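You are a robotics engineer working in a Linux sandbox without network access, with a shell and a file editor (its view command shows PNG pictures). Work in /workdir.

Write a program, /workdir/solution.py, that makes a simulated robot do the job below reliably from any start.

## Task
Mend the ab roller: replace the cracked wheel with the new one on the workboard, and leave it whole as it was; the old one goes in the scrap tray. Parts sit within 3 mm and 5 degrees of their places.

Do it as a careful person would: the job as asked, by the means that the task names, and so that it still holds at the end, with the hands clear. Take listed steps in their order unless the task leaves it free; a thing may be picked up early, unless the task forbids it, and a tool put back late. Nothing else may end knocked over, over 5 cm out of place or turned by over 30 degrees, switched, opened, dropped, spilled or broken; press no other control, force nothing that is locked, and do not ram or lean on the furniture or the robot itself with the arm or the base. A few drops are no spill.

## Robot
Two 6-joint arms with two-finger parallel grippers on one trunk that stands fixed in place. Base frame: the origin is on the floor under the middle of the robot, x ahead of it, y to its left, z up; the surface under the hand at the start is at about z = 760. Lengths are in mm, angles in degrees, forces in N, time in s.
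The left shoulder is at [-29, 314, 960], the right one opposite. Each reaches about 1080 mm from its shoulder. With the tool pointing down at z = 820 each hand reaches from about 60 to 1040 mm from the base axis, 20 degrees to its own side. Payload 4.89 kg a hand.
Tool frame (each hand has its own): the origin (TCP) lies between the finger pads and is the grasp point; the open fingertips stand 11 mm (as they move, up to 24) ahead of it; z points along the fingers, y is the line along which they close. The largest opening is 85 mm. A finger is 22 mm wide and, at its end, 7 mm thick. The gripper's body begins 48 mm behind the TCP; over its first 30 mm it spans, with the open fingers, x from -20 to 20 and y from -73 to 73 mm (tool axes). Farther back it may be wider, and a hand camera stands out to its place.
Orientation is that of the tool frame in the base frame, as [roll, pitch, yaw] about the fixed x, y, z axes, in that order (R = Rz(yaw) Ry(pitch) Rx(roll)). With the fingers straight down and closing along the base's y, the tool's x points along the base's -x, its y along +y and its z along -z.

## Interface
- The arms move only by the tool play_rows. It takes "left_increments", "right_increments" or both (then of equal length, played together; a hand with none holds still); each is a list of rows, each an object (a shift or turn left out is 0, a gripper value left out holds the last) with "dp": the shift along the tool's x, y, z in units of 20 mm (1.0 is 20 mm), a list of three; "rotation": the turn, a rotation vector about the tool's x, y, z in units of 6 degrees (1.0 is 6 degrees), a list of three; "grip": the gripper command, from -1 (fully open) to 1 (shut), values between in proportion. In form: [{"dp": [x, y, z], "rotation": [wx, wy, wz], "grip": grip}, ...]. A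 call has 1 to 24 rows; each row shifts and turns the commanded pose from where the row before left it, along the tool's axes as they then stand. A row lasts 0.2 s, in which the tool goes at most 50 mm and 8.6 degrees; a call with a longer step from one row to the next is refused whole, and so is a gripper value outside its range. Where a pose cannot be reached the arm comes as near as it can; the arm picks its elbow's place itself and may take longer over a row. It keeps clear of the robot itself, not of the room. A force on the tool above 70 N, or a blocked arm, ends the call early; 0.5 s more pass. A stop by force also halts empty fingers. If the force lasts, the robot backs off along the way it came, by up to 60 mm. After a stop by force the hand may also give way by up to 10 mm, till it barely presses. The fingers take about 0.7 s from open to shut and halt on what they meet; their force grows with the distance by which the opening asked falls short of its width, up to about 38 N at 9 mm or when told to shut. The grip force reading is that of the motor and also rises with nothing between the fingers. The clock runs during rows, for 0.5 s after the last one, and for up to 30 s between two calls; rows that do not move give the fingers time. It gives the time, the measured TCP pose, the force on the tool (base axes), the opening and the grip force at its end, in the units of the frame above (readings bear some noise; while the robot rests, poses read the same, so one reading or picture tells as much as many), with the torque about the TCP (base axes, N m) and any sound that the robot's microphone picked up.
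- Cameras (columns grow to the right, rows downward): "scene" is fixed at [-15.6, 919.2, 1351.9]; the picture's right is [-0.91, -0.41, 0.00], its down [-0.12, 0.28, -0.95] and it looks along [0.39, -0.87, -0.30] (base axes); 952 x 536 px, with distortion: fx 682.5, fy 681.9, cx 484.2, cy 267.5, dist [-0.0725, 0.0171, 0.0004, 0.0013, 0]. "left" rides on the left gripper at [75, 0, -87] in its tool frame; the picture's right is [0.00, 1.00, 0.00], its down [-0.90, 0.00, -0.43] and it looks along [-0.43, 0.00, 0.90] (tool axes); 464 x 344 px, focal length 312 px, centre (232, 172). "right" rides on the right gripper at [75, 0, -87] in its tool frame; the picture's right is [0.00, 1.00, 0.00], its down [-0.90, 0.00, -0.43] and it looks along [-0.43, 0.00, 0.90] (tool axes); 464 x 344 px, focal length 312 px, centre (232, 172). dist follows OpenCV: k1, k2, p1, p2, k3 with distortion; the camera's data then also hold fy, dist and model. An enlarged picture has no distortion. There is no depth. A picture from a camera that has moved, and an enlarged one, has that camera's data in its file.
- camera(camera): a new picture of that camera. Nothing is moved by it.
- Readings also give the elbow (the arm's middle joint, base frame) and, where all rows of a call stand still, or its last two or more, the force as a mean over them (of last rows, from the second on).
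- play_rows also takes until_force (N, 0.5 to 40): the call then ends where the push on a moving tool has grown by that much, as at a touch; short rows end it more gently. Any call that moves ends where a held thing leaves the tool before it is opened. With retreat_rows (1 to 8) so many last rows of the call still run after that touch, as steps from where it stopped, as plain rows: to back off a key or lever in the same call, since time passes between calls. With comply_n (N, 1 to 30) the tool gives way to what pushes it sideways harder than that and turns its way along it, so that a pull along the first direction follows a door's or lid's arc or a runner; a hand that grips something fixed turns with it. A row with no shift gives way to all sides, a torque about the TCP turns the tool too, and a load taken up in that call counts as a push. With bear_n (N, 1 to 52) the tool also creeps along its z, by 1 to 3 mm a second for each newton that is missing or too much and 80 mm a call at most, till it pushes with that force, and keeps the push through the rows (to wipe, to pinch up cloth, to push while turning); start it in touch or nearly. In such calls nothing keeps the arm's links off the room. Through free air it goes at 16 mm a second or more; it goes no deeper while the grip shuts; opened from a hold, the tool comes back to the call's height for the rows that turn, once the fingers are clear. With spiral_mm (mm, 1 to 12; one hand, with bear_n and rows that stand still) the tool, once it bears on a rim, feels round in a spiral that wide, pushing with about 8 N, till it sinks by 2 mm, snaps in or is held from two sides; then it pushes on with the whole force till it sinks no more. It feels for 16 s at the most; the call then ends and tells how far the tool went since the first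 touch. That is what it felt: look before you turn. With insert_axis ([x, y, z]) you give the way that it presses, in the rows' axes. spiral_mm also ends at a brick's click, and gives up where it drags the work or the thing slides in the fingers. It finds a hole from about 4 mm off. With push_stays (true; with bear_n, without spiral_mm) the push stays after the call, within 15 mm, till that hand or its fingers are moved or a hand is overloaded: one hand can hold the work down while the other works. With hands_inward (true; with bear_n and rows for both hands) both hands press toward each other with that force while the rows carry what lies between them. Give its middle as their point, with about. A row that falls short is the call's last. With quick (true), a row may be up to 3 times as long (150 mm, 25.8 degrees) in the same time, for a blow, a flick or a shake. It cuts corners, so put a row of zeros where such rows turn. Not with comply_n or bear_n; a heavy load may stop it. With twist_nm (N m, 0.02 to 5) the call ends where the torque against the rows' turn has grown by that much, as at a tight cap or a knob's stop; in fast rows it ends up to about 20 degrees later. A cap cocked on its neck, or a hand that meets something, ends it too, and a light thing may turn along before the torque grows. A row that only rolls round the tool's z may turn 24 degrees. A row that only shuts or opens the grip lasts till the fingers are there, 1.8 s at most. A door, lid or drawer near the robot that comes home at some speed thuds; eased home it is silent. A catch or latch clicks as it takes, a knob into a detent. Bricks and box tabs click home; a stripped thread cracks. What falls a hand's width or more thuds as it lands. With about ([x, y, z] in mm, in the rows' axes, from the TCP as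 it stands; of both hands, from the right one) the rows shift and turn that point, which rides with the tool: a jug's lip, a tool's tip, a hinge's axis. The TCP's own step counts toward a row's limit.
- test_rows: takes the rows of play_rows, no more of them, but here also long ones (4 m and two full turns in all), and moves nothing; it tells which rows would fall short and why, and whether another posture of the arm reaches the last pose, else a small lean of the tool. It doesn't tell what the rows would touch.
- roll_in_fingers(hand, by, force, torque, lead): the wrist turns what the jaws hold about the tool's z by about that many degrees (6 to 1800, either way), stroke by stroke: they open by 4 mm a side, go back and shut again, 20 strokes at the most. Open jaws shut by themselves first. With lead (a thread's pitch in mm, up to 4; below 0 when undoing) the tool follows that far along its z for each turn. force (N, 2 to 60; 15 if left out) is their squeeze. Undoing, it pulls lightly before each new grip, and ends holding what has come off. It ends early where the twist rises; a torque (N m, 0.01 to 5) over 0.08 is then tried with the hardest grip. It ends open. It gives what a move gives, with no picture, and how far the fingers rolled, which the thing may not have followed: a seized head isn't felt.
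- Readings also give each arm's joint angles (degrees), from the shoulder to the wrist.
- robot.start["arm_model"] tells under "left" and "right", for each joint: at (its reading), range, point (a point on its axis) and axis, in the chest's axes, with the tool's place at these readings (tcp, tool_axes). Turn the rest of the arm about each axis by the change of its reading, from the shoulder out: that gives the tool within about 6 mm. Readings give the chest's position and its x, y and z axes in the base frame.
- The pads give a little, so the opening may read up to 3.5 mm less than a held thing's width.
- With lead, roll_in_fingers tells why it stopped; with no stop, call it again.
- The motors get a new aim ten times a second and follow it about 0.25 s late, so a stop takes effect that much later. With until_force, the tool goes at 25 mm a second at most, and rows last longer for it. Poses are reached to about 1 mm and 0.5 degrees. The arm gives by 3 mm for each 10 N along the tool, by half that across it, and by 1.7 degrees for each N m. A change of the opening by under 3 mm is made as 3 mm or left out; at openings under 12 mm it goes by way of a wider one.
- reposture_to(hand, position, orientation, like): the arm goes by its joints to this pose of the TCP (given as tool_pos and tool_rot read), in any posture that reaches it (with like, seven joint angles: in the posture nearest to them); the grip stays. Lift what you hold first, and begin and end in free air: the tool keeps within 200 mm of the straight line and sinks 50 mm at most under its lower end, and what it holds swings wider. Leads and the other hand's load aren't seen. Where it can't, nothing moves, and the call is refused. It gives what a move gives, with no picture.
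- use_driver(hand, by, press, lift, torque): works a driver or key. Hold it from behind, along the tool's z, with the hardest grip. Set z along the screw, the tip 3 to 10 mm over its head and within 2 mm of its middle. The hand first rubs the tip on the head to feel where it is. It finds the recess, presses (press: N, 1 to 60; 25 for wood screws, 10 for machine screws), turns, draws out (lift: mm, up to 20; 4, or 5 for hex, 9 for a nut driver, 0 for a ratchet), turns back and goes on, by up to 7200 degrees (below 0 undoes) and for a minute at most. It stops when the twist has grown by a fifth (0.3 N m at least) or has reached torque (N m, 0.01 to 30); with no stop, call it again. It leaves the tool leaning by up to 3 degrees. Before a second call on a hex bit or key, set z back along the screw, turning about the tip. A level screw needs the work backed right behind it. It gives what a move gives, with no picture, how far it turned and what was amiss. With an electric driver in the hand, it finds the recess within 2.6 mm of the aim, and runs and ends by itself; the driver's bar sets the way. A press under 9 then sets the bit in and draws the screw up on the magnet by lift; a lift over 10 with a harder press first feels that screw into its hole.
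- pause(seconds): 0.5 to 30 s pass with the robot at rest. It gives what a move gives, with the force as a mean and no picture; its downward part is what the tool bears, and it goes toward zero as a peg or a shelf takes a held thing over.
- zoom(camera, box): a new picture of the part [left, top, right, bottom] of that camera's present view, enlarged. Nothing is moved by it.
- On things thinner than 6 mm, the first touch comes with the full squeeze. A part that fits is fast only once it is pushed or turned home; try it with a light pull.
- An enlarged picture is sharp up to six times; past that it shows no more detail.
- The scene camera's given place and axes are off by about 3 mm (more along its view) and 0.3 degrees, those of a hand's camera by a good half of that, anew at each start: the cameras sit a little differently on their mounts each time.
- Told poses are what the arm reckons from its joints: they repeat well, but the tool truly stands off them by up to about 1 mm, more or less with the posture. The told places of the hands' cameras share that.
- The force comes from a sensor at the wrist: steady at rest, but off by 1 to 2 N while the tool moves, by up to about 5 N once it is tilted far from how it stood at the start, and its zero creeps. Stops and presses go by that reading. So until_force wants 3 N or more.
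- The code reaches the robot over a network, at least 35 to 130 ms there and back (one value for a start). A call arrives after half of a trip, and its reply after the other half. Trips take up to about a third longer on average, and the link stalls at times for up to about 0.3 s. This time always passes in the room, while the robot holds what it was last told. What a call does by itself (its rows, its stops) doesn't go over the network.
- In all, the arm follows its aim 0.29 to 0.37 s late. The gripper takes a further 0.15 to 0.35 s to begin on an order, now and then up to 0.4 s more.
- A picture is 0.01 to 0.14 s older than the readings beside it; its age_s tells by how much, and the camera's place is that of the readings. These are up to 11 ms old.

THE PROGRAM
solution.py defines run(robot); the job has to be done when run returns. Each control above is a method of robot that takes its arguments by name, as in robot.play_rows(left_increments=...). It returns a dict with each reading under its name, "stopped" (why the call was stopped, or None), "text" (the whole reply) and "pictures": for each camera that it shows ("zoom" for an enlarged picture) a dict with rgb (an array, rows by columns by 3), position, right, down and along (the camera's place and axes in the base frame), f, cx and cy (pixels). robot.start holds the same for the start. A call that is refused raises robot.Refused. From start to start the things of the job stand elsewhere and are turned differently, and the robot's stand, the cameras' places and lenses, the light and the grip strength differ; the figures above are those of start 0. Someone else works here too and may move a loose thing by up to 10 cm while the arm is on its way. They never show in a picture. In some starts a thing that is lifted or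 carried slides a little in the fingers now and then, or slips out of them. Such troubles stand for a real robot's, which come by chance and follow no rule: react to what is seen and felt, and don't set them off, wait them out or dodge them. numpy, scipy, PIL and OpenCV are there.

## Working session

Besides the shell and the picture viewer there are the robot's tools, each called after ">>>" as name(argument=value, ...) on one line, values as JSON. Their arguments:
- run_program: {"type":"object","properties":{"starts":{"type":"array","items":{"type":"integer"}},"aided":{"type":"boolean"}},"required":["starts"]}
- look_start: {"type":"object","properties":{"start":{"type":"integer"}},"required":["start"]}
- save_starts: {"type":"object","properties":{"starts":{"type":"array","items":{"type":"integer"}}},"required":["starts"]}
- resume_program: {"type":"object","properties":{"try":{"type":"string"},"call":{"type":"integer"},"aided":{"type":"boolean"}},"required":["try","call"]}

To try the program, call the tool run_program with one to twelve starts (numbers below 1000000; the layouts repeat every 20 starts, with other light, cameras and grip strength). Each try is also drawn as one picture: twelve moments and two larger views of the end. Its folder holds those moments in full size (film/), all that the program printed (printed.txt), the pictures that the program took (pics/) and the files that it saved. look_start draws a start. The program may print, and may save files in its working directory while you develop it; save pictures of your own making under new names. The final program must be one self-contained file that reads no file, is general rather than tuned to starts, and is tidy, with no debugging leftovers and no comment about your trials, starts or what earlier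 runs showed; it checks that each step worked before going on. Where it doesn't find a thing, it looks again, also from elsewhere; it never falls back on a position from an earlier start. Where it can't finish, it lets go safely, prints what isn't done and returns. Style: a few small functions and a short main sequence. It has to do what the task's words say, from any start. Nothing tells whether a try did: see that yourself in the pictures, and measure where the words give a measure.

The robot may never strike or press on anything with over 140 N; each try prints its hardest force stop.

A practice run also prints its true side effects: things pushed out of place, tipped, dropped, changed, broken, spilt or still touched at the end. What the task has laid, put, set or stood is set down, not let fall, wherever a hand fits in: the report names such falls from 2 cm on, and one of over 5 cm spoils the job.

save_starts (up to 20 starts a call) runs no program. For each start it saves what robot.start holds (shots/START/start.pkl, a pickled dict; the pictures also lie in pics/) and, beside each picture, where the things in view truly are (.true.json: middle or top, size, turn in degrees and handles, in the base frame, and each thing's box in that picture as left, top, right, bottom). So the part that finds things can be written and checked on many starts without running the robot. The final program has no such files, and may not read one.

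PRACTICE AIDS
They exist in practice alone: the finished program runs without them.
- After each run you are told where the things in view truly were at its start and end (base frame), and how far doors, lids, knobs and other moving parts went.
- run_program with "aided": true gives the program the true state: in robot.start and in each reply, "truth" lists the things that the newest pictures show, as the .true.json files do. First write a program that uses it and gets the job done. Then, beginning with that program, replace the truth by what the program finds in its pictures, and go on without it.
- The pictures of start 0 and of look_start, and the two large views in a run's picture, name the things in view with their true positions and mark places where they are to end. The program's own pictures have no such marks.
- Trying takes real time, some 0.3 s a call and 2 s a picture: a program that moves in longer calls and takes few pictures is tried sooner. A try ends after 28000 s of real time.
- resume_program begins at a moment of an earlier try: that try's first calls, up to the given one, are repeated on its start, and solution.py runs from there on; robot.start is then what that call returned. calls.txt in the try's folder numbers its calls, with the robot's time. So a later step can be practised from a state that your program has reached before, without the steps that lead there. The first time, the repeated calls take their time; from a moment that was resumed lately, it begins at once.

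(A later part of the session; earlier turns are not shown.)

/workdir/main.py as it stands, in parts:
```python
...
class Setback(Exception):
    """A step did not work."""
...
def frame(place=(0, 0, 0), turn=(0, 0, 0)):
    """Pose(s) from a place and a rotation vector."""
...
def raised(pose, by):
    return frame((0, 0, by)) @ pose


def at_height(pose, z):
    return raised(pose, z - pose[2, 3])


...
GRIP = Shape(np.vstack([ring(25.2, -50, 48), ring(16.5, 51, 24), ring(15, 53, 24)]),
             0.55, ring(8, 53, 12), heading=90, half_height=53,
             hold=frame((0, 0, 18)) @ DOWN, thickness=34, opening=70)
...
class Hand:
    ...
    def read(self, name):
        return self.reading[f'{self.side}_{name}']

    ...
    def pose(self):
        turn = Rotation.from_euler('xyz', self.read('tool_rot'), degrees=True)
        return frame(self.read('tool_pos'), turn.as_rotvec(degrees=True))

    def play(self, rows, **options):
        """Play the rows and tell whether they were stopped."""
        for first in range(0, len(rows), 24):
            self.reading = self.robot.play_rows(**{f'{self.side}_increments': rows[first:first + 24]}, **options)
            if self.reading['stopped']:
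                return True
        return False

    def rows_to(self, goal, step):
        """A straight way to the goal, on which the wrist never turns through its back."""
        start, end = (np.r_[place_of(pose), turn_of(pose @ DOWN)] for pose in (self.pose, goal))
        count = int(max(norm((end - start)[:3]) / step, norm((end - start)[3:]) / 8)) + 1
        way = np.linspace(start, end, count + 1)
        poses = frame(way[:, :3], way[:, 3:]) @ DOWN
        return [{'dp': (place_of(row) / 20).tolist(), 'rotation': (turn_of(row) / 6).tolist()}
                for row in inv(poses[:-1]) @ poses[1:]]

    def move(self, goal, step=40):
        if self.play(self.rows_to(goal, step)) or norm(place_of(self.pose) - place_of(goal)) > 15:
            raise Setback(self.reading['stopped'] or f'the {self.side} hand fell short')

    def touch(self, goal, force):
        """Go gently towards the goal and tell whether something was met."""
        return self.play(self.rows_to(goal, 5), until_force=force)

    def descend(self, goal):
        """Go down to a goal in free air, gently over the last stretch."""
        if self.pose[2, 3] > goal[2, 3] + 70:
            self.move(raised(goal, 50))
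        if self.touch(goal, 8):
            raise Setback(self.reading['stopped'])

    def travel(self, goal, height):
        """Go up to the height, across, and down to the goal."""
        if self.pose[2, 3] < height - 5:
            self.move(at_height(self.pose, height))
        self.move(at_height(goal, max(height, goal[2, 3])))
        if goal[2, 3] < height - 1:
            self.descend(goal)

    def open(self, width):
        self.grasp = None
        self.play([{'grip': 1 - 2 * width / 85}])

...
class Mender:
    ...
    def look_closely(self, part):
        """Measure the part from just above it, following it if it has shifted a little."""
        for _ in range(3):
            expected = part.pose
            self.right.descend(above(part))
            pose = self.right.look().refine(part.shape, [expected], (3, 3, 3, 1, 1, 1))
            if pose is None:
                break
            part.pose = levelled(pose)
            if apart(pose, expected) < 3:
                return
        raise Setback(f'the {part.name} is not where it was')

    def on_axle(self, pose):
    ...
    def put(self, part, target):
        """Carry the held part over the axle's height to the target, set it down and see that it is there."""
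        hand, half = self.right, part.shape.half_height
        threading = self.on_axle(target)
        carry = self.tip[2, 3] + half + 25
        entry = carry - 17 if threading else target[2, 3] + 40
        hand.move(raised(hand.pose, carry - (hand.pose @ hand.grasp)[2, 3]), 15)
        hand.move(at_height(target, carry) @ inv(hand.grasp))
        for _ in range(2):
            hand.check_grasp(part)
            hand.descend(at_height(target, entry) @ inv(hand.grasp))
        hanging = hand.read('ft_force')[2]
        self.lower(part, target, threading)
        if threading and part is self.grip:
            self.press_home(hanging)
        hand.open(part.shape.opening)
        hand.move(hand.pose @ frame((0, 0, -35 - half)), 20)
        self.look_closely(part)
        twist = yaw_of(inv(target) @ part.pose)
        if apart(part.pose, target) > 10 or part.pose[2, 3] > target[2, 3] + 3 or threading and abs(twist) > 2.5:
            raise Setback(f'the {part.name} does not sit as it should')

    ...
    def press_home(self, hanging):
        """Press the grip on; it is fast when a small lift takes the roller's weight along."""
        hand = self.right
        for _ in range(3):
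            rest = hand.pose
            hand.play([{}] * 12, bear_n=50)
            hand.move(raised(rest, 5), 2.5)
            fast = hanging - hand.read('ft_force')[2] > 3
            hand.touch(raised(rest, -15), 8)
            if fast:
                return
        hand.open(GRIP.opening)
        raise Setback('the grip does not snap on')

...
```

```bash
cd /workdir && sed -n 1,60p runs/010_start15/log.txt | cut -c1-170; grep -n -A14 -m1 press_home runs/010_start15/log.txt | cut -c1-200; grep -B6 "fell short" runs/010_start15/log.txt | cut -c1-200
```

```text
  #1 l n1   -> t2 [463.1, 104.8, 1210.2] [-180.0, 0.1, 180.0] F[-0.2, -0.1, -0.2] w85.2 
  #2 l n9   -> t4 [379.5, 419.4, 1210.1] [-179.8, 0.1, 180.0] F[0.3, -0.1, -0.4] w85.2 
  #3 r n12   -> t7 [560.3, -330.0, 1209.4] [-179.9, 0.2, -90.0] F[-1.3, -0.1, -0.1] w85.2 
  #4 picture
    search good wheel [ 616.  -203.2  928.1] y-90.0 t0.5 s0.83 err [ 1.   1.8 -0.9] truth y-90.0 t0 2.2s
  #5 r n1   -> t11 [560.0, -329.9, 1211.0] [179.9, -0.2, -90.1] F[-1.1, 0.1, 0.5] w85.2 
  #6 picture
    search new wheel [624.9 -18.5 810.9] y-76.4 t0.2 s0.67 err [-0.1  1.5 -3.1] truth y-76.0 t0 1.7s
  #7 r n1   -> t13 [560.0, -329.7, 1209.6] [-179.9, 0.1, -90.1] F[-1.3, -0.4, 0.1] w85.2 
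  #8 picture
    search scrap tray [627.1 153.  794.5] y-89.4 t0.9 s1.86 err [ -5.9 -19.   16.5] truth y-90.0 tNone 2.8s
  #9 r n4   -> t18 [615.1, -228.3, 1102.2] [180.0, -0.1, -89.8] F[-1.0, -0.9, 0.6] w85.2 
  #10 picture
    search good wheel [ 615.4 -203.5  928.7] y-89.8 t0.3 s0.99 err [ 0.4  1.5 -0.3] truth y-90.0 t0 1.3s
take grip
  #11 r n1 -0.6470588235294117  -> t21 [615.2, -228.2, 1102.5] [180.0, -0.1, -89.8] F[-0.8, -0.2, 0.3] w70.5 
  #12 r n1   -> t22 [616.1, -228.6, 1103.8] [180.0, -0.1, -89.8] F[-0.9, 0.0, -0.4] w70.5 
  #13 picture
    search grip [ 615.7 -202.2  996.3] y90.0 t0.2 s0.93 err [ 0.7  2.8 -1.7] truth y-90.0 t0 0.6s
  #14 r n1   -> t23 [615.1, -202.4, 1103.5] [179.9, -0.1, -90.3] F[-0.9, 0.1, -0.1] w70.0 
  #15 r n1  {'until_force': 8} -> t24 [615.7, -201.7, 1102.5] [-179.8, 0.4, -89.8] F[-0.5, -0.2, 0.2] w70.5 
  #16 r n1  {'until_force': 8} -> t25 [615.1, -202.7, 1102.4] [179.9, -0.2, -89.9] F[-0.4, -0.4, 0.3] w70.5 
  #17 picture
    refine [ 615.8 -202.1  996.3] y90.0 t0.2 s0.87 err [ 0.8  2.9 -1.7] truth y-90.0 t0
  #18 r n18  {'until_force': 8} -> t30 [616.0, -202.7, 1014.8] [179.9, -0.2, -90.4] F[-0.6, 0.0, 0.2] w70.0 
  #19 r n1 1.0  -> t31 [615.9, -202.7, 1014.9] [179.9, -0.2, -90.4] F[-0.9, 0.0, 0.6] w36.5 
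  #20 picture
    refine [ 616.5 -203.1  997.9] y90.0 t0.2 s0.96 err [ 0.5  1.9 -0.1] truth y-90.0 t0
pull_off
  #21 l n1 1.0  -> t34 [379.7, 419.5, 1209.8] [-180.0, 0.0, -180.0] F[0.0, -0.2, 0.0] w0.0 
  #22 l n16   -> t38 [515.1, -146.3, 1045.8] [179.8, 39.8, 149.9] F[-0.3, 1.2, -0.1] w0.0 
  #23 l n5   -> t39 [568.1, -176.5, 982.0] [-179.6, 40.1, 150.4] F[0.3, 1.2, -0.2] w0.0 
  #24 l n6  {'until_force': 8} -> t41 [567.8, -176.0, 963.7] [179.7, 40.2, 150.0] F[1.0, 0.7, 1.2] w0.0 stopped in row 6 (left hand): the force on the tool changed by as 
  #25 r n13   -> t45 [615.9, -203.2, 1044.8] [179.9, -0.2, -90.4] F[-0.5, 0.1, -0.2] w36.5 
      ['heard: pop']
  #26 l n3   -> t46 [516.1, -146.6, 1045.5] [-179.5, 39.9, 150.4] F[0.5, 1.2, -0.8] w0.0 
  #27 l n16   -> t50 [377.6, 418.8, 1212.7] [179.9, 0.2, -179.8] F[-0.1, -0.2, -0.3] w0.0 
put grip
  #28 r n3   -> t51 [615.8, -203.2, 1083.4] [179.9, -0.2, -90.4] F[-0.9, 0.0, -0.2] w36.5 
  #29 r n5   -> t53 [674.7, -355.1, 1083.7] [180.0, -0.2, -90.4] F[-1.1, 0.2, -0.8] w36.5 
  #30 picture
    refine [ 675.5 -355.3 1067.3] y90.0 t0.1 s1.47 err [0.5 1.7 0.3] truth y-90.0 t0
  #31 r n4   -> t55 [674.6, -354.4, 938.5] [-179.8, -0.2, -90.4] F[-1.4, 0.4, -0.4] w36.5 
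  #32 r n11  {'until_force': 8} -> t58 [675.0, -355.6, 887.4] [-179.9, -0.1, -90.4] F[-0.8, 0.1, -0.3] w36.5 
  #33 picture
    refine [ 675.6 -355.9  870.6] y90.0 t0.1 s1.52 err [0.6 2.1 0.6] truth y-90.0 t0
  #34 r n1  {'until_force': 8} -> t59 [675.1, -355.9, 888.5] [179.9, -0.6, -90.4] F[-0.9, 0.2, 0.0] w36.5 
lower grip
  #35 r n14  {'until_force': 5} -> t62 [675.0, -354.4, 844.3] [179.9, -0.5, -90.4] F[-1.5, -0.4, 1.2] w36.5 stopped in row 11 (right hand): the force on the tool changed 
  #36 picture
    refine [ 675.7 -355.1  827.2] y90.0 t0.4 s1.58 err [0.7 1.9 0.2] truth y-90.0 t0
  #37 r n1 -0.6470588235294117  -> t63 [675.0, -354.5, 844.3] [179.9, -0.5, -90.4] F[-1.0, -0.2, 0.2] w70.8 
  #38 r n5   -> t65 [675.2, -354.0, 932.2] [179.9, -0.5, -90.4] F[-0.9, 0.3, -0.6] w70.8 
  #39 r n1  {'until_force': 8} -> t66 [675.8, -354.6, 933.2] [179.5, -0.3, -89.9] F[-0.6, 0.0, 0.2] w70.8 
  #40 picture
    refine [ 675.3 -355.1  826.4] y90.0 t0.2 s1.57 err [ 0.3  1.9 -0.6] truth y-90.0 t0
take good wheel
  #41 r n1 0.48235294117647054  -> t68 [675.8, -354.7, 933.2] [179.5, -0.3, -89.9] F[-0.8, 0.0, 0.3] w22.5 
  #42 r n5   -> t69 [676.1, -355.0, 1103.7] [179.5, -0.3, -89.9] F[-1.8, 0.8, -0.3] w22.5 
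  #43 r n23   -> t75 [614.8, -178.4, 1104.0] [179.8, -0.3, 90.0] F[-0.3, -0.3, -0.2] w22.5 
247:press_home
248-  #175 r n12  {'bear_n': 50} -> t281 [616.6, -202.0, 1014.9] [-179.0, 0.2, -89.9] F[-5.2, -0.5, 48.0] w36.5 
249-      ['heard: snap']
250-  #176 r n3   -> t282 [616.1, -201.8, 1014.6] [-178.9, 0.1, -89.9] F[-2.9, -0.3, 36.5] w36.5 
251-  #177 r n3  {'until_force': 8} -> t284 [616.2, -201.9, 1014.7] [-178.9, 0.1, -89.9] F[-1.2, 0.5, 4.3] w36.5 stopped in row 3 (right hand): the force on the tool changed by as much as was asked; t
252-  #178 r n12  {'bear_n': 50} -> t287 [616.4, -201.6, 1014.5] [-178.8, 0.1, -89.9] F[-3.4, 0.3, 50.1] w36.8 
253-  #179 r n3   -> t288 [616.5, -202.0, 1014.5] [-178.8, 0.2, -89.9] F[-2.5, 0.1, 38.7] w36.8 
254-  #180 r n3  {'until_force': 8} -> t289 [616.6, -202.1, 1014.8] [-178.9, 0.2, -89.9] F[-2.3, 0.9, 3.9] w36.8 stopped in row 3 (right hand): the force on the tool changed by as much as was asked; t
255-  #181 r n12  {'bear_n': 50} -> t292 [616.9, -202.1, 1014.7] [-178.9, 0.2, -89.9] F[-5.3, 0.5, 48.0] w36.8 
256-  #182 r n3   -> t294 [617.0, -202.2, 1014.7] [-178.9, 0.3, -89.9] F[-3.8, 0.4, 37.6] w36.8 
257-  #183 r n3  {'until_force': 8} -> t295 [616.9, -202.2, 1014.8] [-178.9, 0.3, -89.9] F[-2.1, 1.1, 4.3] w36.8 stopped in row 3 (right hand): the force on the tool changed by as much as was asked; t
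258-  #184 r n1 -0.6470588235294117  -> t297 [617.0, -202.3, 1014.8] [-178.9, 0.3, -89.9] F[-1.3, 1.1, 0.8] w70.8 
259-PRINT Setback with the grip: the grip does not snap on
260-let_go grip
261-  #185 r n1 -0.6470588235294117  -> t298 [617.0, -202.3, 1014.8] [-178.9, 0.3, -89.9] F[-1.2, 1.1, 0.7] w70.8 
  #313 picture
    refine [ 616.7 -204.   998.7] y90.0 t0.1 s0.98 err [ 0.7  2.  -0.3] truth y-90.0 t0
press_home
  #314 r n12  {'bear_n': 50} -> t483 [616.7, -201.6, 1021.0] [-179.8, -0.4, -90.0] F[-5.1, 0.3, 50.1] w32.8 
      ['heard: snap']
  #315 r n7   -> t485 [616.1, -202.5, 1021.2] [-179.7, -0.3, -89.9] F[-2.1, 1.5, 15.6] w32.8 
PRINT Setback with the grip: the right hand fell short
```

```bash
cd /workdir && sed -n '/^on_seat/,$p' runs/010_start15/log.txt | sed -n 1,42p | cut -c1-150; python - <<'E'
s=open('main.py').read()
old=s[s.index("        for _ in range(3):\n            rest = hand.pose"):s.index("        hand.open(GRIP.opening)\n        raise Setback('the grip does not snap on')")]
new='''        for _ in range(3):
            hand.play([{}] * 12, bear_n=50)
            pressed = hand.pose
            for _ in range(12):     # the arm has to relax before the tool rises
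                if hand.pose[2, 3] < pressed[2, 3] + 2:
                    hand.play(hand.rows_to(raised(hand.pose, 4), 2))
            fast = hanging - hand.read('ft_force')[2] > 3
            hand.touch(raised(pressed, -15), 8)
            if fast:
                return
'''
s=s.replace(old,new)
s=s.replace('''        count = int(max(norm((end - start)[:3]) / step, norm((end - start)[3:]) / 8)) + 1
''','''        shift, turn = norm((end - start).reshape(2, 3), axis=1)
        if shift < 0.8 and turn < 0.8:
            return []
        count = int(max(shift / step, turn / 8)) + 1
''')
s=s.replace("""        self.move(at_height(goal, max(height, goal[2, 3])))
        if goal[2, 3] < height - 1:
            self.descend(goal)""","""        self.move(at_height(goal, max(height, goal[2, 3])))
        if goal[2, 3] < height - 2:
            self.descend(goal)""")
open('main.py','w').write(s)
E
cat main.py dev_tail.py > solution.py
```

```text
on_seat
  #93 r n7   -> t152 [631.2, 127.9, 1103.5] [179.6, -0.4, 90.1] F[-0.9, 0.2, 0.3] w22.0 
  #94 r n10   -> t154 [614.3, -245.0, 1105.0] [-179.9, -0.1, 90.2] F[-1.4, 0.4, -0.4] w22.0 
  #95 r n1   -> t155 [615.7, -245.6, 1075.2] [-179.8, 0.1, 90.2] F[-1.5, 0.3, 0.8] w22.0 
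  #96 r n10  {'until_force': 8} -> t158 [616.0, -245.6, 1025.3] [-179.9, 0.1, 90.2] F[-1.4, 0.3, 0.2] w22.0 
  #97 picture
    refine [ 614.8 -208.4  988.7] y-90.0 t0.0 s1.56 err [ -1.2  -3.4 105.7] truth y-92.0 t0
take new wheel
  #98 r n1 0.48235294117647054  -> t159 [616.0, -245.6, 1025.4] [-179.9, 0.1, 90.2] F[-1.5, 0.2, 0.4] w22.0 
  #99 r n2   -> t160 [615.9, -245.7, 1103.7] [179.9, 0.1, 90.2] F[-1.2, 0.0, -0.8] w22.0 
  #100 r n7   -> t162 [625.5, 6.5, 1102.8] [179.9, 0.2, 90.2] F[-1.6, -0.1, 0.2] w22.0 
  #101 picture
    search new wheel [624.  -22.7 813.9] y-76.2 t0.7 s1.49 err [-1.  -2.7 -0.1] truth y-76.0 t0 1.8s
  #102 r n2   -> t165 [633.7, -63.2, 1104.4] [179.9, -0.1, 103.8] F[-1.4, 0.8, 0.2] w22.0 
  #103 r n5   -> t167 [633.3, -64.1, 927.7] [179.9, 0.0, 103.7] F[-1.9, 0.3, 1.3] w22.0 
  #104 r n10  {'until_force': 8} -> t170 [633.7, -63.5, 877.5] [179.9, 0.0, 103.7] F[-1.1, 0.5, 0.7] w22.0 
  #105 r n1  {'until_force': 8} -> t171 [634.6, -64.0, 878.1] [-179.7, -0.3, 103.7] F[-1.4, 0.5, 0.7] w22.0 
  #106 picture
    refine [624.6 -23.  813.6] y-76.1 t0.3 s1.42 err [-0.4 -3.  -0.4] truth y-76.0 t0
  #107 r n11  {'until_force': 8} -> t174 [634.2, -63.7, 827.5] [-180.0, 0.0, 104.2] F[-1.1, 0.6, 0.7] w22.0 
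  #108 r n1 1.0  -> t175 [634.2, -63.7, 827.5] [-180.0, 0.0, 104.2] F[-0.7, 0.0, 1.0] w6.0 
  #109 picture
    refine [623.1 -23.3 813.8] y-76.2 t0.3 s1.19 err [ 0.1 -3.3 -0.2] truth y-76.0 t0
put new wheel
  #110 r n15   -> t180 [634.5, -62.7, 1042.0] [-180.0, 0.2, 104.2] F[-1.6, -0.2, -1.3] w6.0 
  #111 r n5   -> t181 [615.5, -250.1, 1041.9] [179.8, -0.3, 90.5] F[-1.4, 0.2, -1.1] w6.0 
  #112 picture
    refine [ 613.8 -207.8 1022.9] y-89.5 t5.7 s1.12 err [-1.2 -2.8 -0.1] truth y-89.0 t5
  #113 r n4  {'until_force': 8} -> t183 [616.0, -252.7, 1026.8] [179.9, -5.9, 90.2] F[-1.3, 0.5, -1.2] w6.0 
  #114 picture
    refine [ 614.6 -208.7 1012.1] y-89.8 t0.1 s1.12 err [-1.4 -2.7 -0.9] truth y-90.0 t0
  #115 r n1  {'until_force': 8} -> t185 [616.0, -252.6, 1026.3] [179.9, -5.9, 90.2] F[-1.3, 0.5, -1.0] w6.0 
lower new wheel
  #116 r n24  {'until_force': 5} -> t190 [616.6, -252.1, 917.0] [-180.0, -6.0, 90.2] F[-1.3, 0.5, -0.4] w6.0 stopped in row 24 (right hand): the force
  #117 picture
    refine [ 615.2 -207.8  899. ] y-89.8 t1.9 s0.85 err [-0.8 -2.8 -0. ] truth y-90.0 t2
  #118 r n1 0.48235294117647054  -> t192 [616.6, -252.1, 917.1] [179.9, -5.9, 90.2] F[-1.1, 0.9, 1.0] w22.0 
  #119 r n3   -> t194 [616.4, -257.0, 966.7] [179.9, -5.9, 90.2] F[-1.2, 0.9, -0.1] w22.0 
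  #120 r n2  {'until_force': 8} -> t195 [615.4, -248.0, 964.8] [-179.8, 1.7, 90.2] F[-1.4, 0.4, 0.4] w22.0 
  #121 picture
    refine [ 614.7 -208.3  898.9] y-89.7 t0.4 s1.04 err [-1.3 -2.3 -0.1] truth y-90.0 t0
on_seat
```

>>> run_program(starts=[16,17,18,19], aided=true)

```text
start 16: the program ran to its end; ended at 288 s after 178 calls; force stops 0; side effects: none; picture: runs/011_start16/film.png
truly, at the start (base frame, mm): wheel middle [625.0, -70.0, 814.0], turned -76.0 degrees; wheel middle [615.0, -255.0, 929.0], turned -90.0 degrees; roller grip middle [615.0, -255.0, 998.0], turned -90.0 degrees; cracked wheel middle [615.0, -255.0, 899.0], turned -90.0 degrees; scrap top [633.0, 122.0, 778.0], turned -90.0 degrees; roller axle middle [615.0, -255.0, 883.0], turned -90.0 degrees; grey latch tongue middle [773.0, -274.0, 904.0], turned to 0.0 degrees (shut 0.0, open 20.0); A-marked box front latch middle [783.0, -274.0, 911.0], turned to 165.0 degrees (shut 0.0, open 165.0); scrap tray middle [633.0, 122.0, 791.0], turned -90.0 degrees
truly, at the end (base frame, mm): wheel middle [614.0, -254.0, 899.0], turned -90.0 degrees; wheel middle [614.0, -255.0, 929.0], turned -90.0 degrees; roller grip middle [614.0, -255.0, 998.0], turned -90.0 degrees; cracked wheel middle [632.0, 125.0, 793.0], turned -90.0 degrees; scrap top [633.0, 122.0, 778.0], turned -90.0 degrees; A-marked box front latch middle [783.0, -274.0, 911.0], turned to 165.0 degrees (shut 0.0, open 165.0); grey latch tongue middle [773.0, -274.0, 904.0], turned to 0.0 degrees (shut 0.0, open 20.0); roller axle middle [614.0, -255.0, 883.0], turned -89.0 degrees
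truly, parts that move: grey latch tongue turns from 0 (shut) to 20 (open) degrees: 0 at the start, 0 to 0 on the way, 0 at the end; A-marked box front latch turns from 0 (shut) to 165 (open) degrees: 165 at the start, 165 to 165 on the way, 165 at the end; kitchen scale tare button slides from 0 (shut) to 2 (open) mm: -0 at the start, -0 to -0 on the way, -0 at the end
The ab roller is mended. #178

start 17: the program ran to its end; ended at 292 s after 183 calls; force stops 0; side effects: none; picture: runs/011_start17/film.png
truly, at the start (base frame, mm): wheel middle [475.0, 30.0, 814.0], turned -76.0 degrees; wheel middle [465.0, -155.0, 929.0], turned -90.0 degrees; roller grip middle [465.0, -155.0, 998.0], turned -90.0 degrees; cracked wheel middle [465.0, -155.0, 899.0], turned -90.0 degrees; scrap top [483.0, 222.0, 778.0], turned -90.0 degrees; A-marked box front latch middle [633.0, -174.0, 911.0], turned to 165.0 degrees (shut 0.0, open 165.0); grey latch tongue middle [623.0, -174.0, 904.0], turned to 0.0 degrees (shut 0.0, open 20.0); roller axle middle [465.0, -155.0, 883.0], turned -90.0 degrees
truly, at the end (base frame, mm): wheel middle [465.0, -156.0, 899.0], turned -90.0 degrees; wheel middle [466.0, -156.0, 929.0], turned -90.0 degrees; roller grip middle [466.0, -156.0, 998.0], turned -90.0 degrees; cracked wheel middle [481.0, 222.0, 793.0], turned -90.0 degrees; scrap top [483.0, 222.0, 778.0], turned -90.0 degrees; A-marked box front latch middle [633.0, -174.0, 911.0], turned to 165.0 degrees (shut 0.0, open 165.0); grey latch tongue middle [623.0, -174.0, 904.0], turned to 0.0 degrees (shut 0.0, open 20.0); roller axle middle [466.0, -156.0, 883.0], turned -91.0 degrees; red gym shorts middle [502.0, 466.0, 790.0], its own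 corners (two of the hem, then the upper outer ends) [[458.0, 353.0, 785.0], [431.0, 468.0, 761.0], [578.0, 502.0, 762.0], [478.0, 332.0, 767.0]], the middle of its top edge [625.0, 431.0, 776.0], 19% lying open
truly, parts that move: A-marked box front latch turns from 0 (shut) to 165 (open) degrees: 165 at the start, 165 to 165 on the way, 165 at the end; grey latch tongue turns from 0 (shut) to 20 (open) degrees: 0 at the start, 0 to 0 on the way, 0 at the end; grey latch tongue turns from 0 (shut) to 20 (open) degrees: 0 at the start, 0 to 0 on the way, 0 at the end; grey latch tongue turns from 0 (shut) to 20 (open) degrees: 0 at the start, 0 to 0 on the way, 0 at the end; kitchen scale tare button slides from 0 (shut) to 2 (open) mm: -0 at the start, -0 to -0 on the way, -0 at the end
The ab roller is mended. #183

start 18: the program ran to its end; ended at 306 s after 183 calls; force stops 0; side effects: none; picture: runs/011_start18/film.png
truly, at the start (base frame, mm): wheel middle [475.0, 30.0, 814.0], turned -76.0 degrees; wheel middle [465.0, -155.0, 929.0], turned -90.0 degrees; roller grip middle [465.0, -155.0, 998.0], turned -90.0 degrees; cracked wheel middle [465.0, -155.0, 899.0], turned -90.0 degrees; scrap top [483.0, 222.0, 778.0], turned -90.0 degrees; A-marked box front latch middle [633.0, -173.0, 911.0], turned to 165.0 degrees (shut 0.0, open 165.0); grey latch tongue middle [623.0, -173.0, 904.0], turned to 0.0 degrees (shut 0.0, open 20.0); roller axle middle [465.0, -155.0, 883.0], turned -90.0 degrees; scrap tray middle [483.0, 222.0, 791.0], turned -90.0 degrees; workboard middle [495.0, -15.0, 798.0], turned -90.0 degrees; roller leaflet middle [763.0, 177.0, 893.0], turned -87.0 degrees
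truly, at the end (base frame, mm): wheel middle [465.0, -155.0, 899.0], turned -90.0 degrees; wheel middle [466.0, -156.0, 929.0], turned -90.0 degrees; roller grip middle [466.0, -156.0, 998.0], turned -90.0 degrees; cracked wheel middle [482.0, 223.0, 793.0], turned -90.0 degrees; scrap top [483.0, 222.0, 778.0], turned -90.0 degrees; A-marked box front latch middle [633.0, -173.0, 911.0], turned to 165.0 degrees (shut 0.0, open 165.0); grey latch tongue middle [623.0, -173.0, 904.0], turned to 0.0 degrees (shut 0.0, open 20.0); roller axle middle [466.0, -156.0, 883.0], turned -88.0 degrees; red gym shorts middle [502.0, 466.0, 790.0], its own corners (two of the hem, then the upper outer ends) [[458.0, 354.0, 785.0], [431.0, 468.0, 761.0], [578.0, 502.0, 762.0], [478.0, 332.0, 767.0]], the middle of its top edge [625.0, 432.0, 776.0], 19% lying open
truly, parts that move: A-marked box front latch turns from 0 (shut) to 165 (open) degrees: 165 at the start, 165 to 165 on the way, 165 at the end; grey latch tongue turns from 0 (shut) to 20 (open) degrees: 0 at the start, 0 to 0 on the way, 0 at the end; grey latch tongue turns from 0 (shut) to 20 (open) degrees: 0 at the start, 0 to 0 on the way, 0 at the end; grey latch tongue turns from 0 (shut) to 20 (open) degrees: 0 at the start, 0 to 0 on the way, 0 at the end
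   spiral 938.2 
The ab roller is mended. #183

start 19: the program ran to its end; ended at 309 s after 189 calls; force stops 0; side effects: none; picture: runs/011_start19/film.png
truly, at the start (base frame, mm): wheel middle [575.0, -70.0, 814.0], turned -76.0 degrees; wheel middle [565.0, -255.0, 929.0], turned -90.0 degrees; roller grip middle [565.0, -255.0, 998.0], turned -90.0 degrees; cracked wheel middle [565.0, -255.0, 899.0], turned -90.0 degrees; scrap top [583.0, 122.0, 778.0], turned -90.0 degrees; roller axle middle [565.0, -255.0, 883.0], turned -90.0 degrees; grey latch tongue middle [723.0, -274.0, 904.0], turned to 0.0 degrees (shut 0.0, open 20.0); A-marked box front latch middle [733.0, -274.0, 911.0], turned to 165.0 degrees (shut 0.0, open 165.0)
truly, at the end (base frame, mm): wheel middle [565.0, -256.0, 899.0], turned -89.0 degrees; wheel middle [565.0, -256.0, 929.0], turned -90.0 degrees; roller grip middle [565.0, -256.0, 998.0], turned -90.0 degrees; cracked wheel middle [582.0, 122.0, 793.0], turned -90.0 degrees; scrap top [583.0, 122.0, 778.0], turned -90.0 degrees; A-marked box front latch middle [733.0, -274.0, 911.0], turned to 165.0 degrees (shut 0.0, open 165.0); grey latch tongue middle [723.0, -274.0, 904.0], turned to 0.0 degrees (shut 0.0, open 20.0); roller axle middle [565.0, -256.0, 883.0], turned -91.0 degrees
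truly, parts that move: grey latch tongue turns from 0 (shut) to 20 (open) degrees: 0 at the start, 0 to 0 on the way, 0 at the end; A-marked box front latch turns from 0 (shut) to 165 (open) degrees: 165 at the start, 165 to 165 on the way, 165 at the end; kitchen scale tare button slides from 0 (shut) to 2 (open) mm: -0 at the start, -0 to -0 on the way, -0 at the end
Setback with the good wheel: stopped in row 8 (right hand): the held thing left the tool; the commanded pose is now the measured one #124
The ab roller is mended. #189
```

```bash
cd /workdir && python - <<'E'
s=open('main.py').read()
s=s.replace("hand.move(hand.pose @ frame((0, 0, -35 - half)), 20)","hand.move(raised(hand.pose, 35 + half), 20)")
open('main.py','w').write(s)
E
cat main.py dev_tail.py > solution.py; grep -B7 -A16 "PRINT Setback" runs/011_start19/log.txt | cut -c1-150; grep -A12 -m1 press_home runs/011_start19/log.txt | cut -c1-130
```

```text
    refine [ 589.  -546.4  774.4] y-90.5 t0.3 s1.43 err [-1.  -0.4 -0.6] truth y-90.0 t0
  #121 r n10  {'until_force': 8} -> t205 [588.3, -588.2, 787.8] [179.9, 0.2, 89.9] F[-0.1, 0.1, 0.1] w22.0 
  #122 r n1 1.0  -> t206 [588.4, -588.2, 787.9] [179.9, 0.2, 89.8] F[0.9, -0.1, 0.5] w6.0 
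  #123 picture
    refine [ 588.4 -545.8  774.4] y-90.3 t0.3 s1.18 err [-0.6  0.2 -0.6] truth y-90.0 t0
put good wheel
  #124 r n17   -> t209 [588.6, -588.7, 905.8] [179.8, 0.2, 89.9] F[0.0, 0.4, -0.5] w0.0 stopped in row 8 (right hand): the held thing left the tool; t
PRINT Setback with the good wheel: stopped in row 8 (right hand): the held thing left the tool; the commanded pose is now the measured one
let_go good wheel
  #125 r n1 0.48235294117647054  -> t210 [588.6, -588.7, 905.8] [179.9, 0.2, 89.9] F[0.1, 0.2, -0.6] w22.0 
  #126 r n10   -> t213 [587.9, -588.5, 1103.3] [179.9, 0.2, 89.9] F[0.2, 0.6, -0.3] w22.0 
on_seat
  #127 r n8   -> t215 [564.9, -296.3, 1103.8] [179.9, 0.4, 89.9] F[0.3, -0.1, 0.2] w22.0 
  #128 r n1   -> t216 [565.4, -296.3, 1076.4] [-180.0, -0.5, 90.4] F[-0.1, 0.3, -0.5] w22.0 
  #129 r n11  {'until_force': 8} -> t219 [565.4, -297.5, 1025.7] [179.9, 0.3, 90.4] F[0.1, 0.1, 0.4] w22.0 
  #130 picture
    refine [ 565.  -254.3  988.7] y-90.0 t0.0 s1.47 err [ -1.    0.7 105.7] truth y-91.0 t0
take good wheel
  #131 r n1 0.48235294117647054  -> t220 [565.4, -297.4, 1025.9] [179.9, 0.2, 90.4] F[0.1, -0.2, 0.3] w22.0 
  #132 r n2   -> t221 [565.1, -297.6, 1103.4] [179.9, 0.2, 90.4] F[0.1, 0.7, 0.1] w22.0 
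  #133 r n6   -> t223 [587.7, -521.9, 1103.5] [180.0, -0.2, 89.9] F[-0.2, 0.3, -0.1] w22.0 
  #134 picture
    search good wheel [ 585.3 -564.5  773.5] y-92.0 t0.5 s1.45 err [-0.7  0.5 -1.5] truth y-92.0 t0 2.2s
  #135 r n3   -> t227 [583.7, -605.8, 1103.8] [-179.8, 0.1, 87.9] F[0.2, 0.6, -0.2] w22.0 
press_home
  #176 r n12  {'bear_n': 50} -> t294 [566.6, -254.3, 1016.4] [180.0, -0.2, -90.0] F[-4.4, -1.5, 51.2] w34.1 
      ['heard: snap']
  #177 r n3   -> t295 [566.4, -254.2, 1016.4] [-180.0, 0.0, -90.0] F[-3.0, -1.1, 42.4] w34.1 
  #178 r n3   -> t296 [566.3, -254.1, 1016.5] [-180.0, 0.0, -90.0] F[-1.9, -0.6, 33.3] w34.1 
  #179 r n3   -> t298 [566.6, -254.4, 1016.5] [179.9, 0.0, -90.0] F[-2.5, 0.2, 24.4] w34.1 
  #180 r n3   -> t299 [566.4, -254.4, 1016.5] [-180.0, 0.0, -90.0] F[-1.2, 0.2, 15.3] w34.1 
  #181 r n3   -> t300 [566.6, -254.1, 1016.6] [179.9, -0.1, -90.0] F[-1.1, 0.3, 6.4] w34.1 
  #182 r n3   -> t302 [566.4, -254.0, 1016.7] [179.9, 0.0, -90.0] F[0.4, 0.8, -0.2] w34.1 
  #183 r n3   -> t303 [566.1, -254.2, 1018.8] [179.8, -0.2, -90.0] F[0.3, 0.7, -5.8] w34.1 
  #184 r n4  {'until_force': 8} -> t304 [566.4, -254.0, 1016.9] [179.8, -0.2, -90.0] F[0.5, 0.0, 0.1] w34.1 stopped in row 4 (righ
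  #185 r n1 -0.6470588235294117  -> t305 [566.4, -254.1, 1017.0] [-179.8, -0.5, -90.0] F[0.3, 0.0, 0.2] w69.9 
  #186 r n5   -> t307 [565.6, -253.8, 1105.0] [-179.7, -0.5, -90.0] F[0.4, -0.1, -0.5] w69.9 
```

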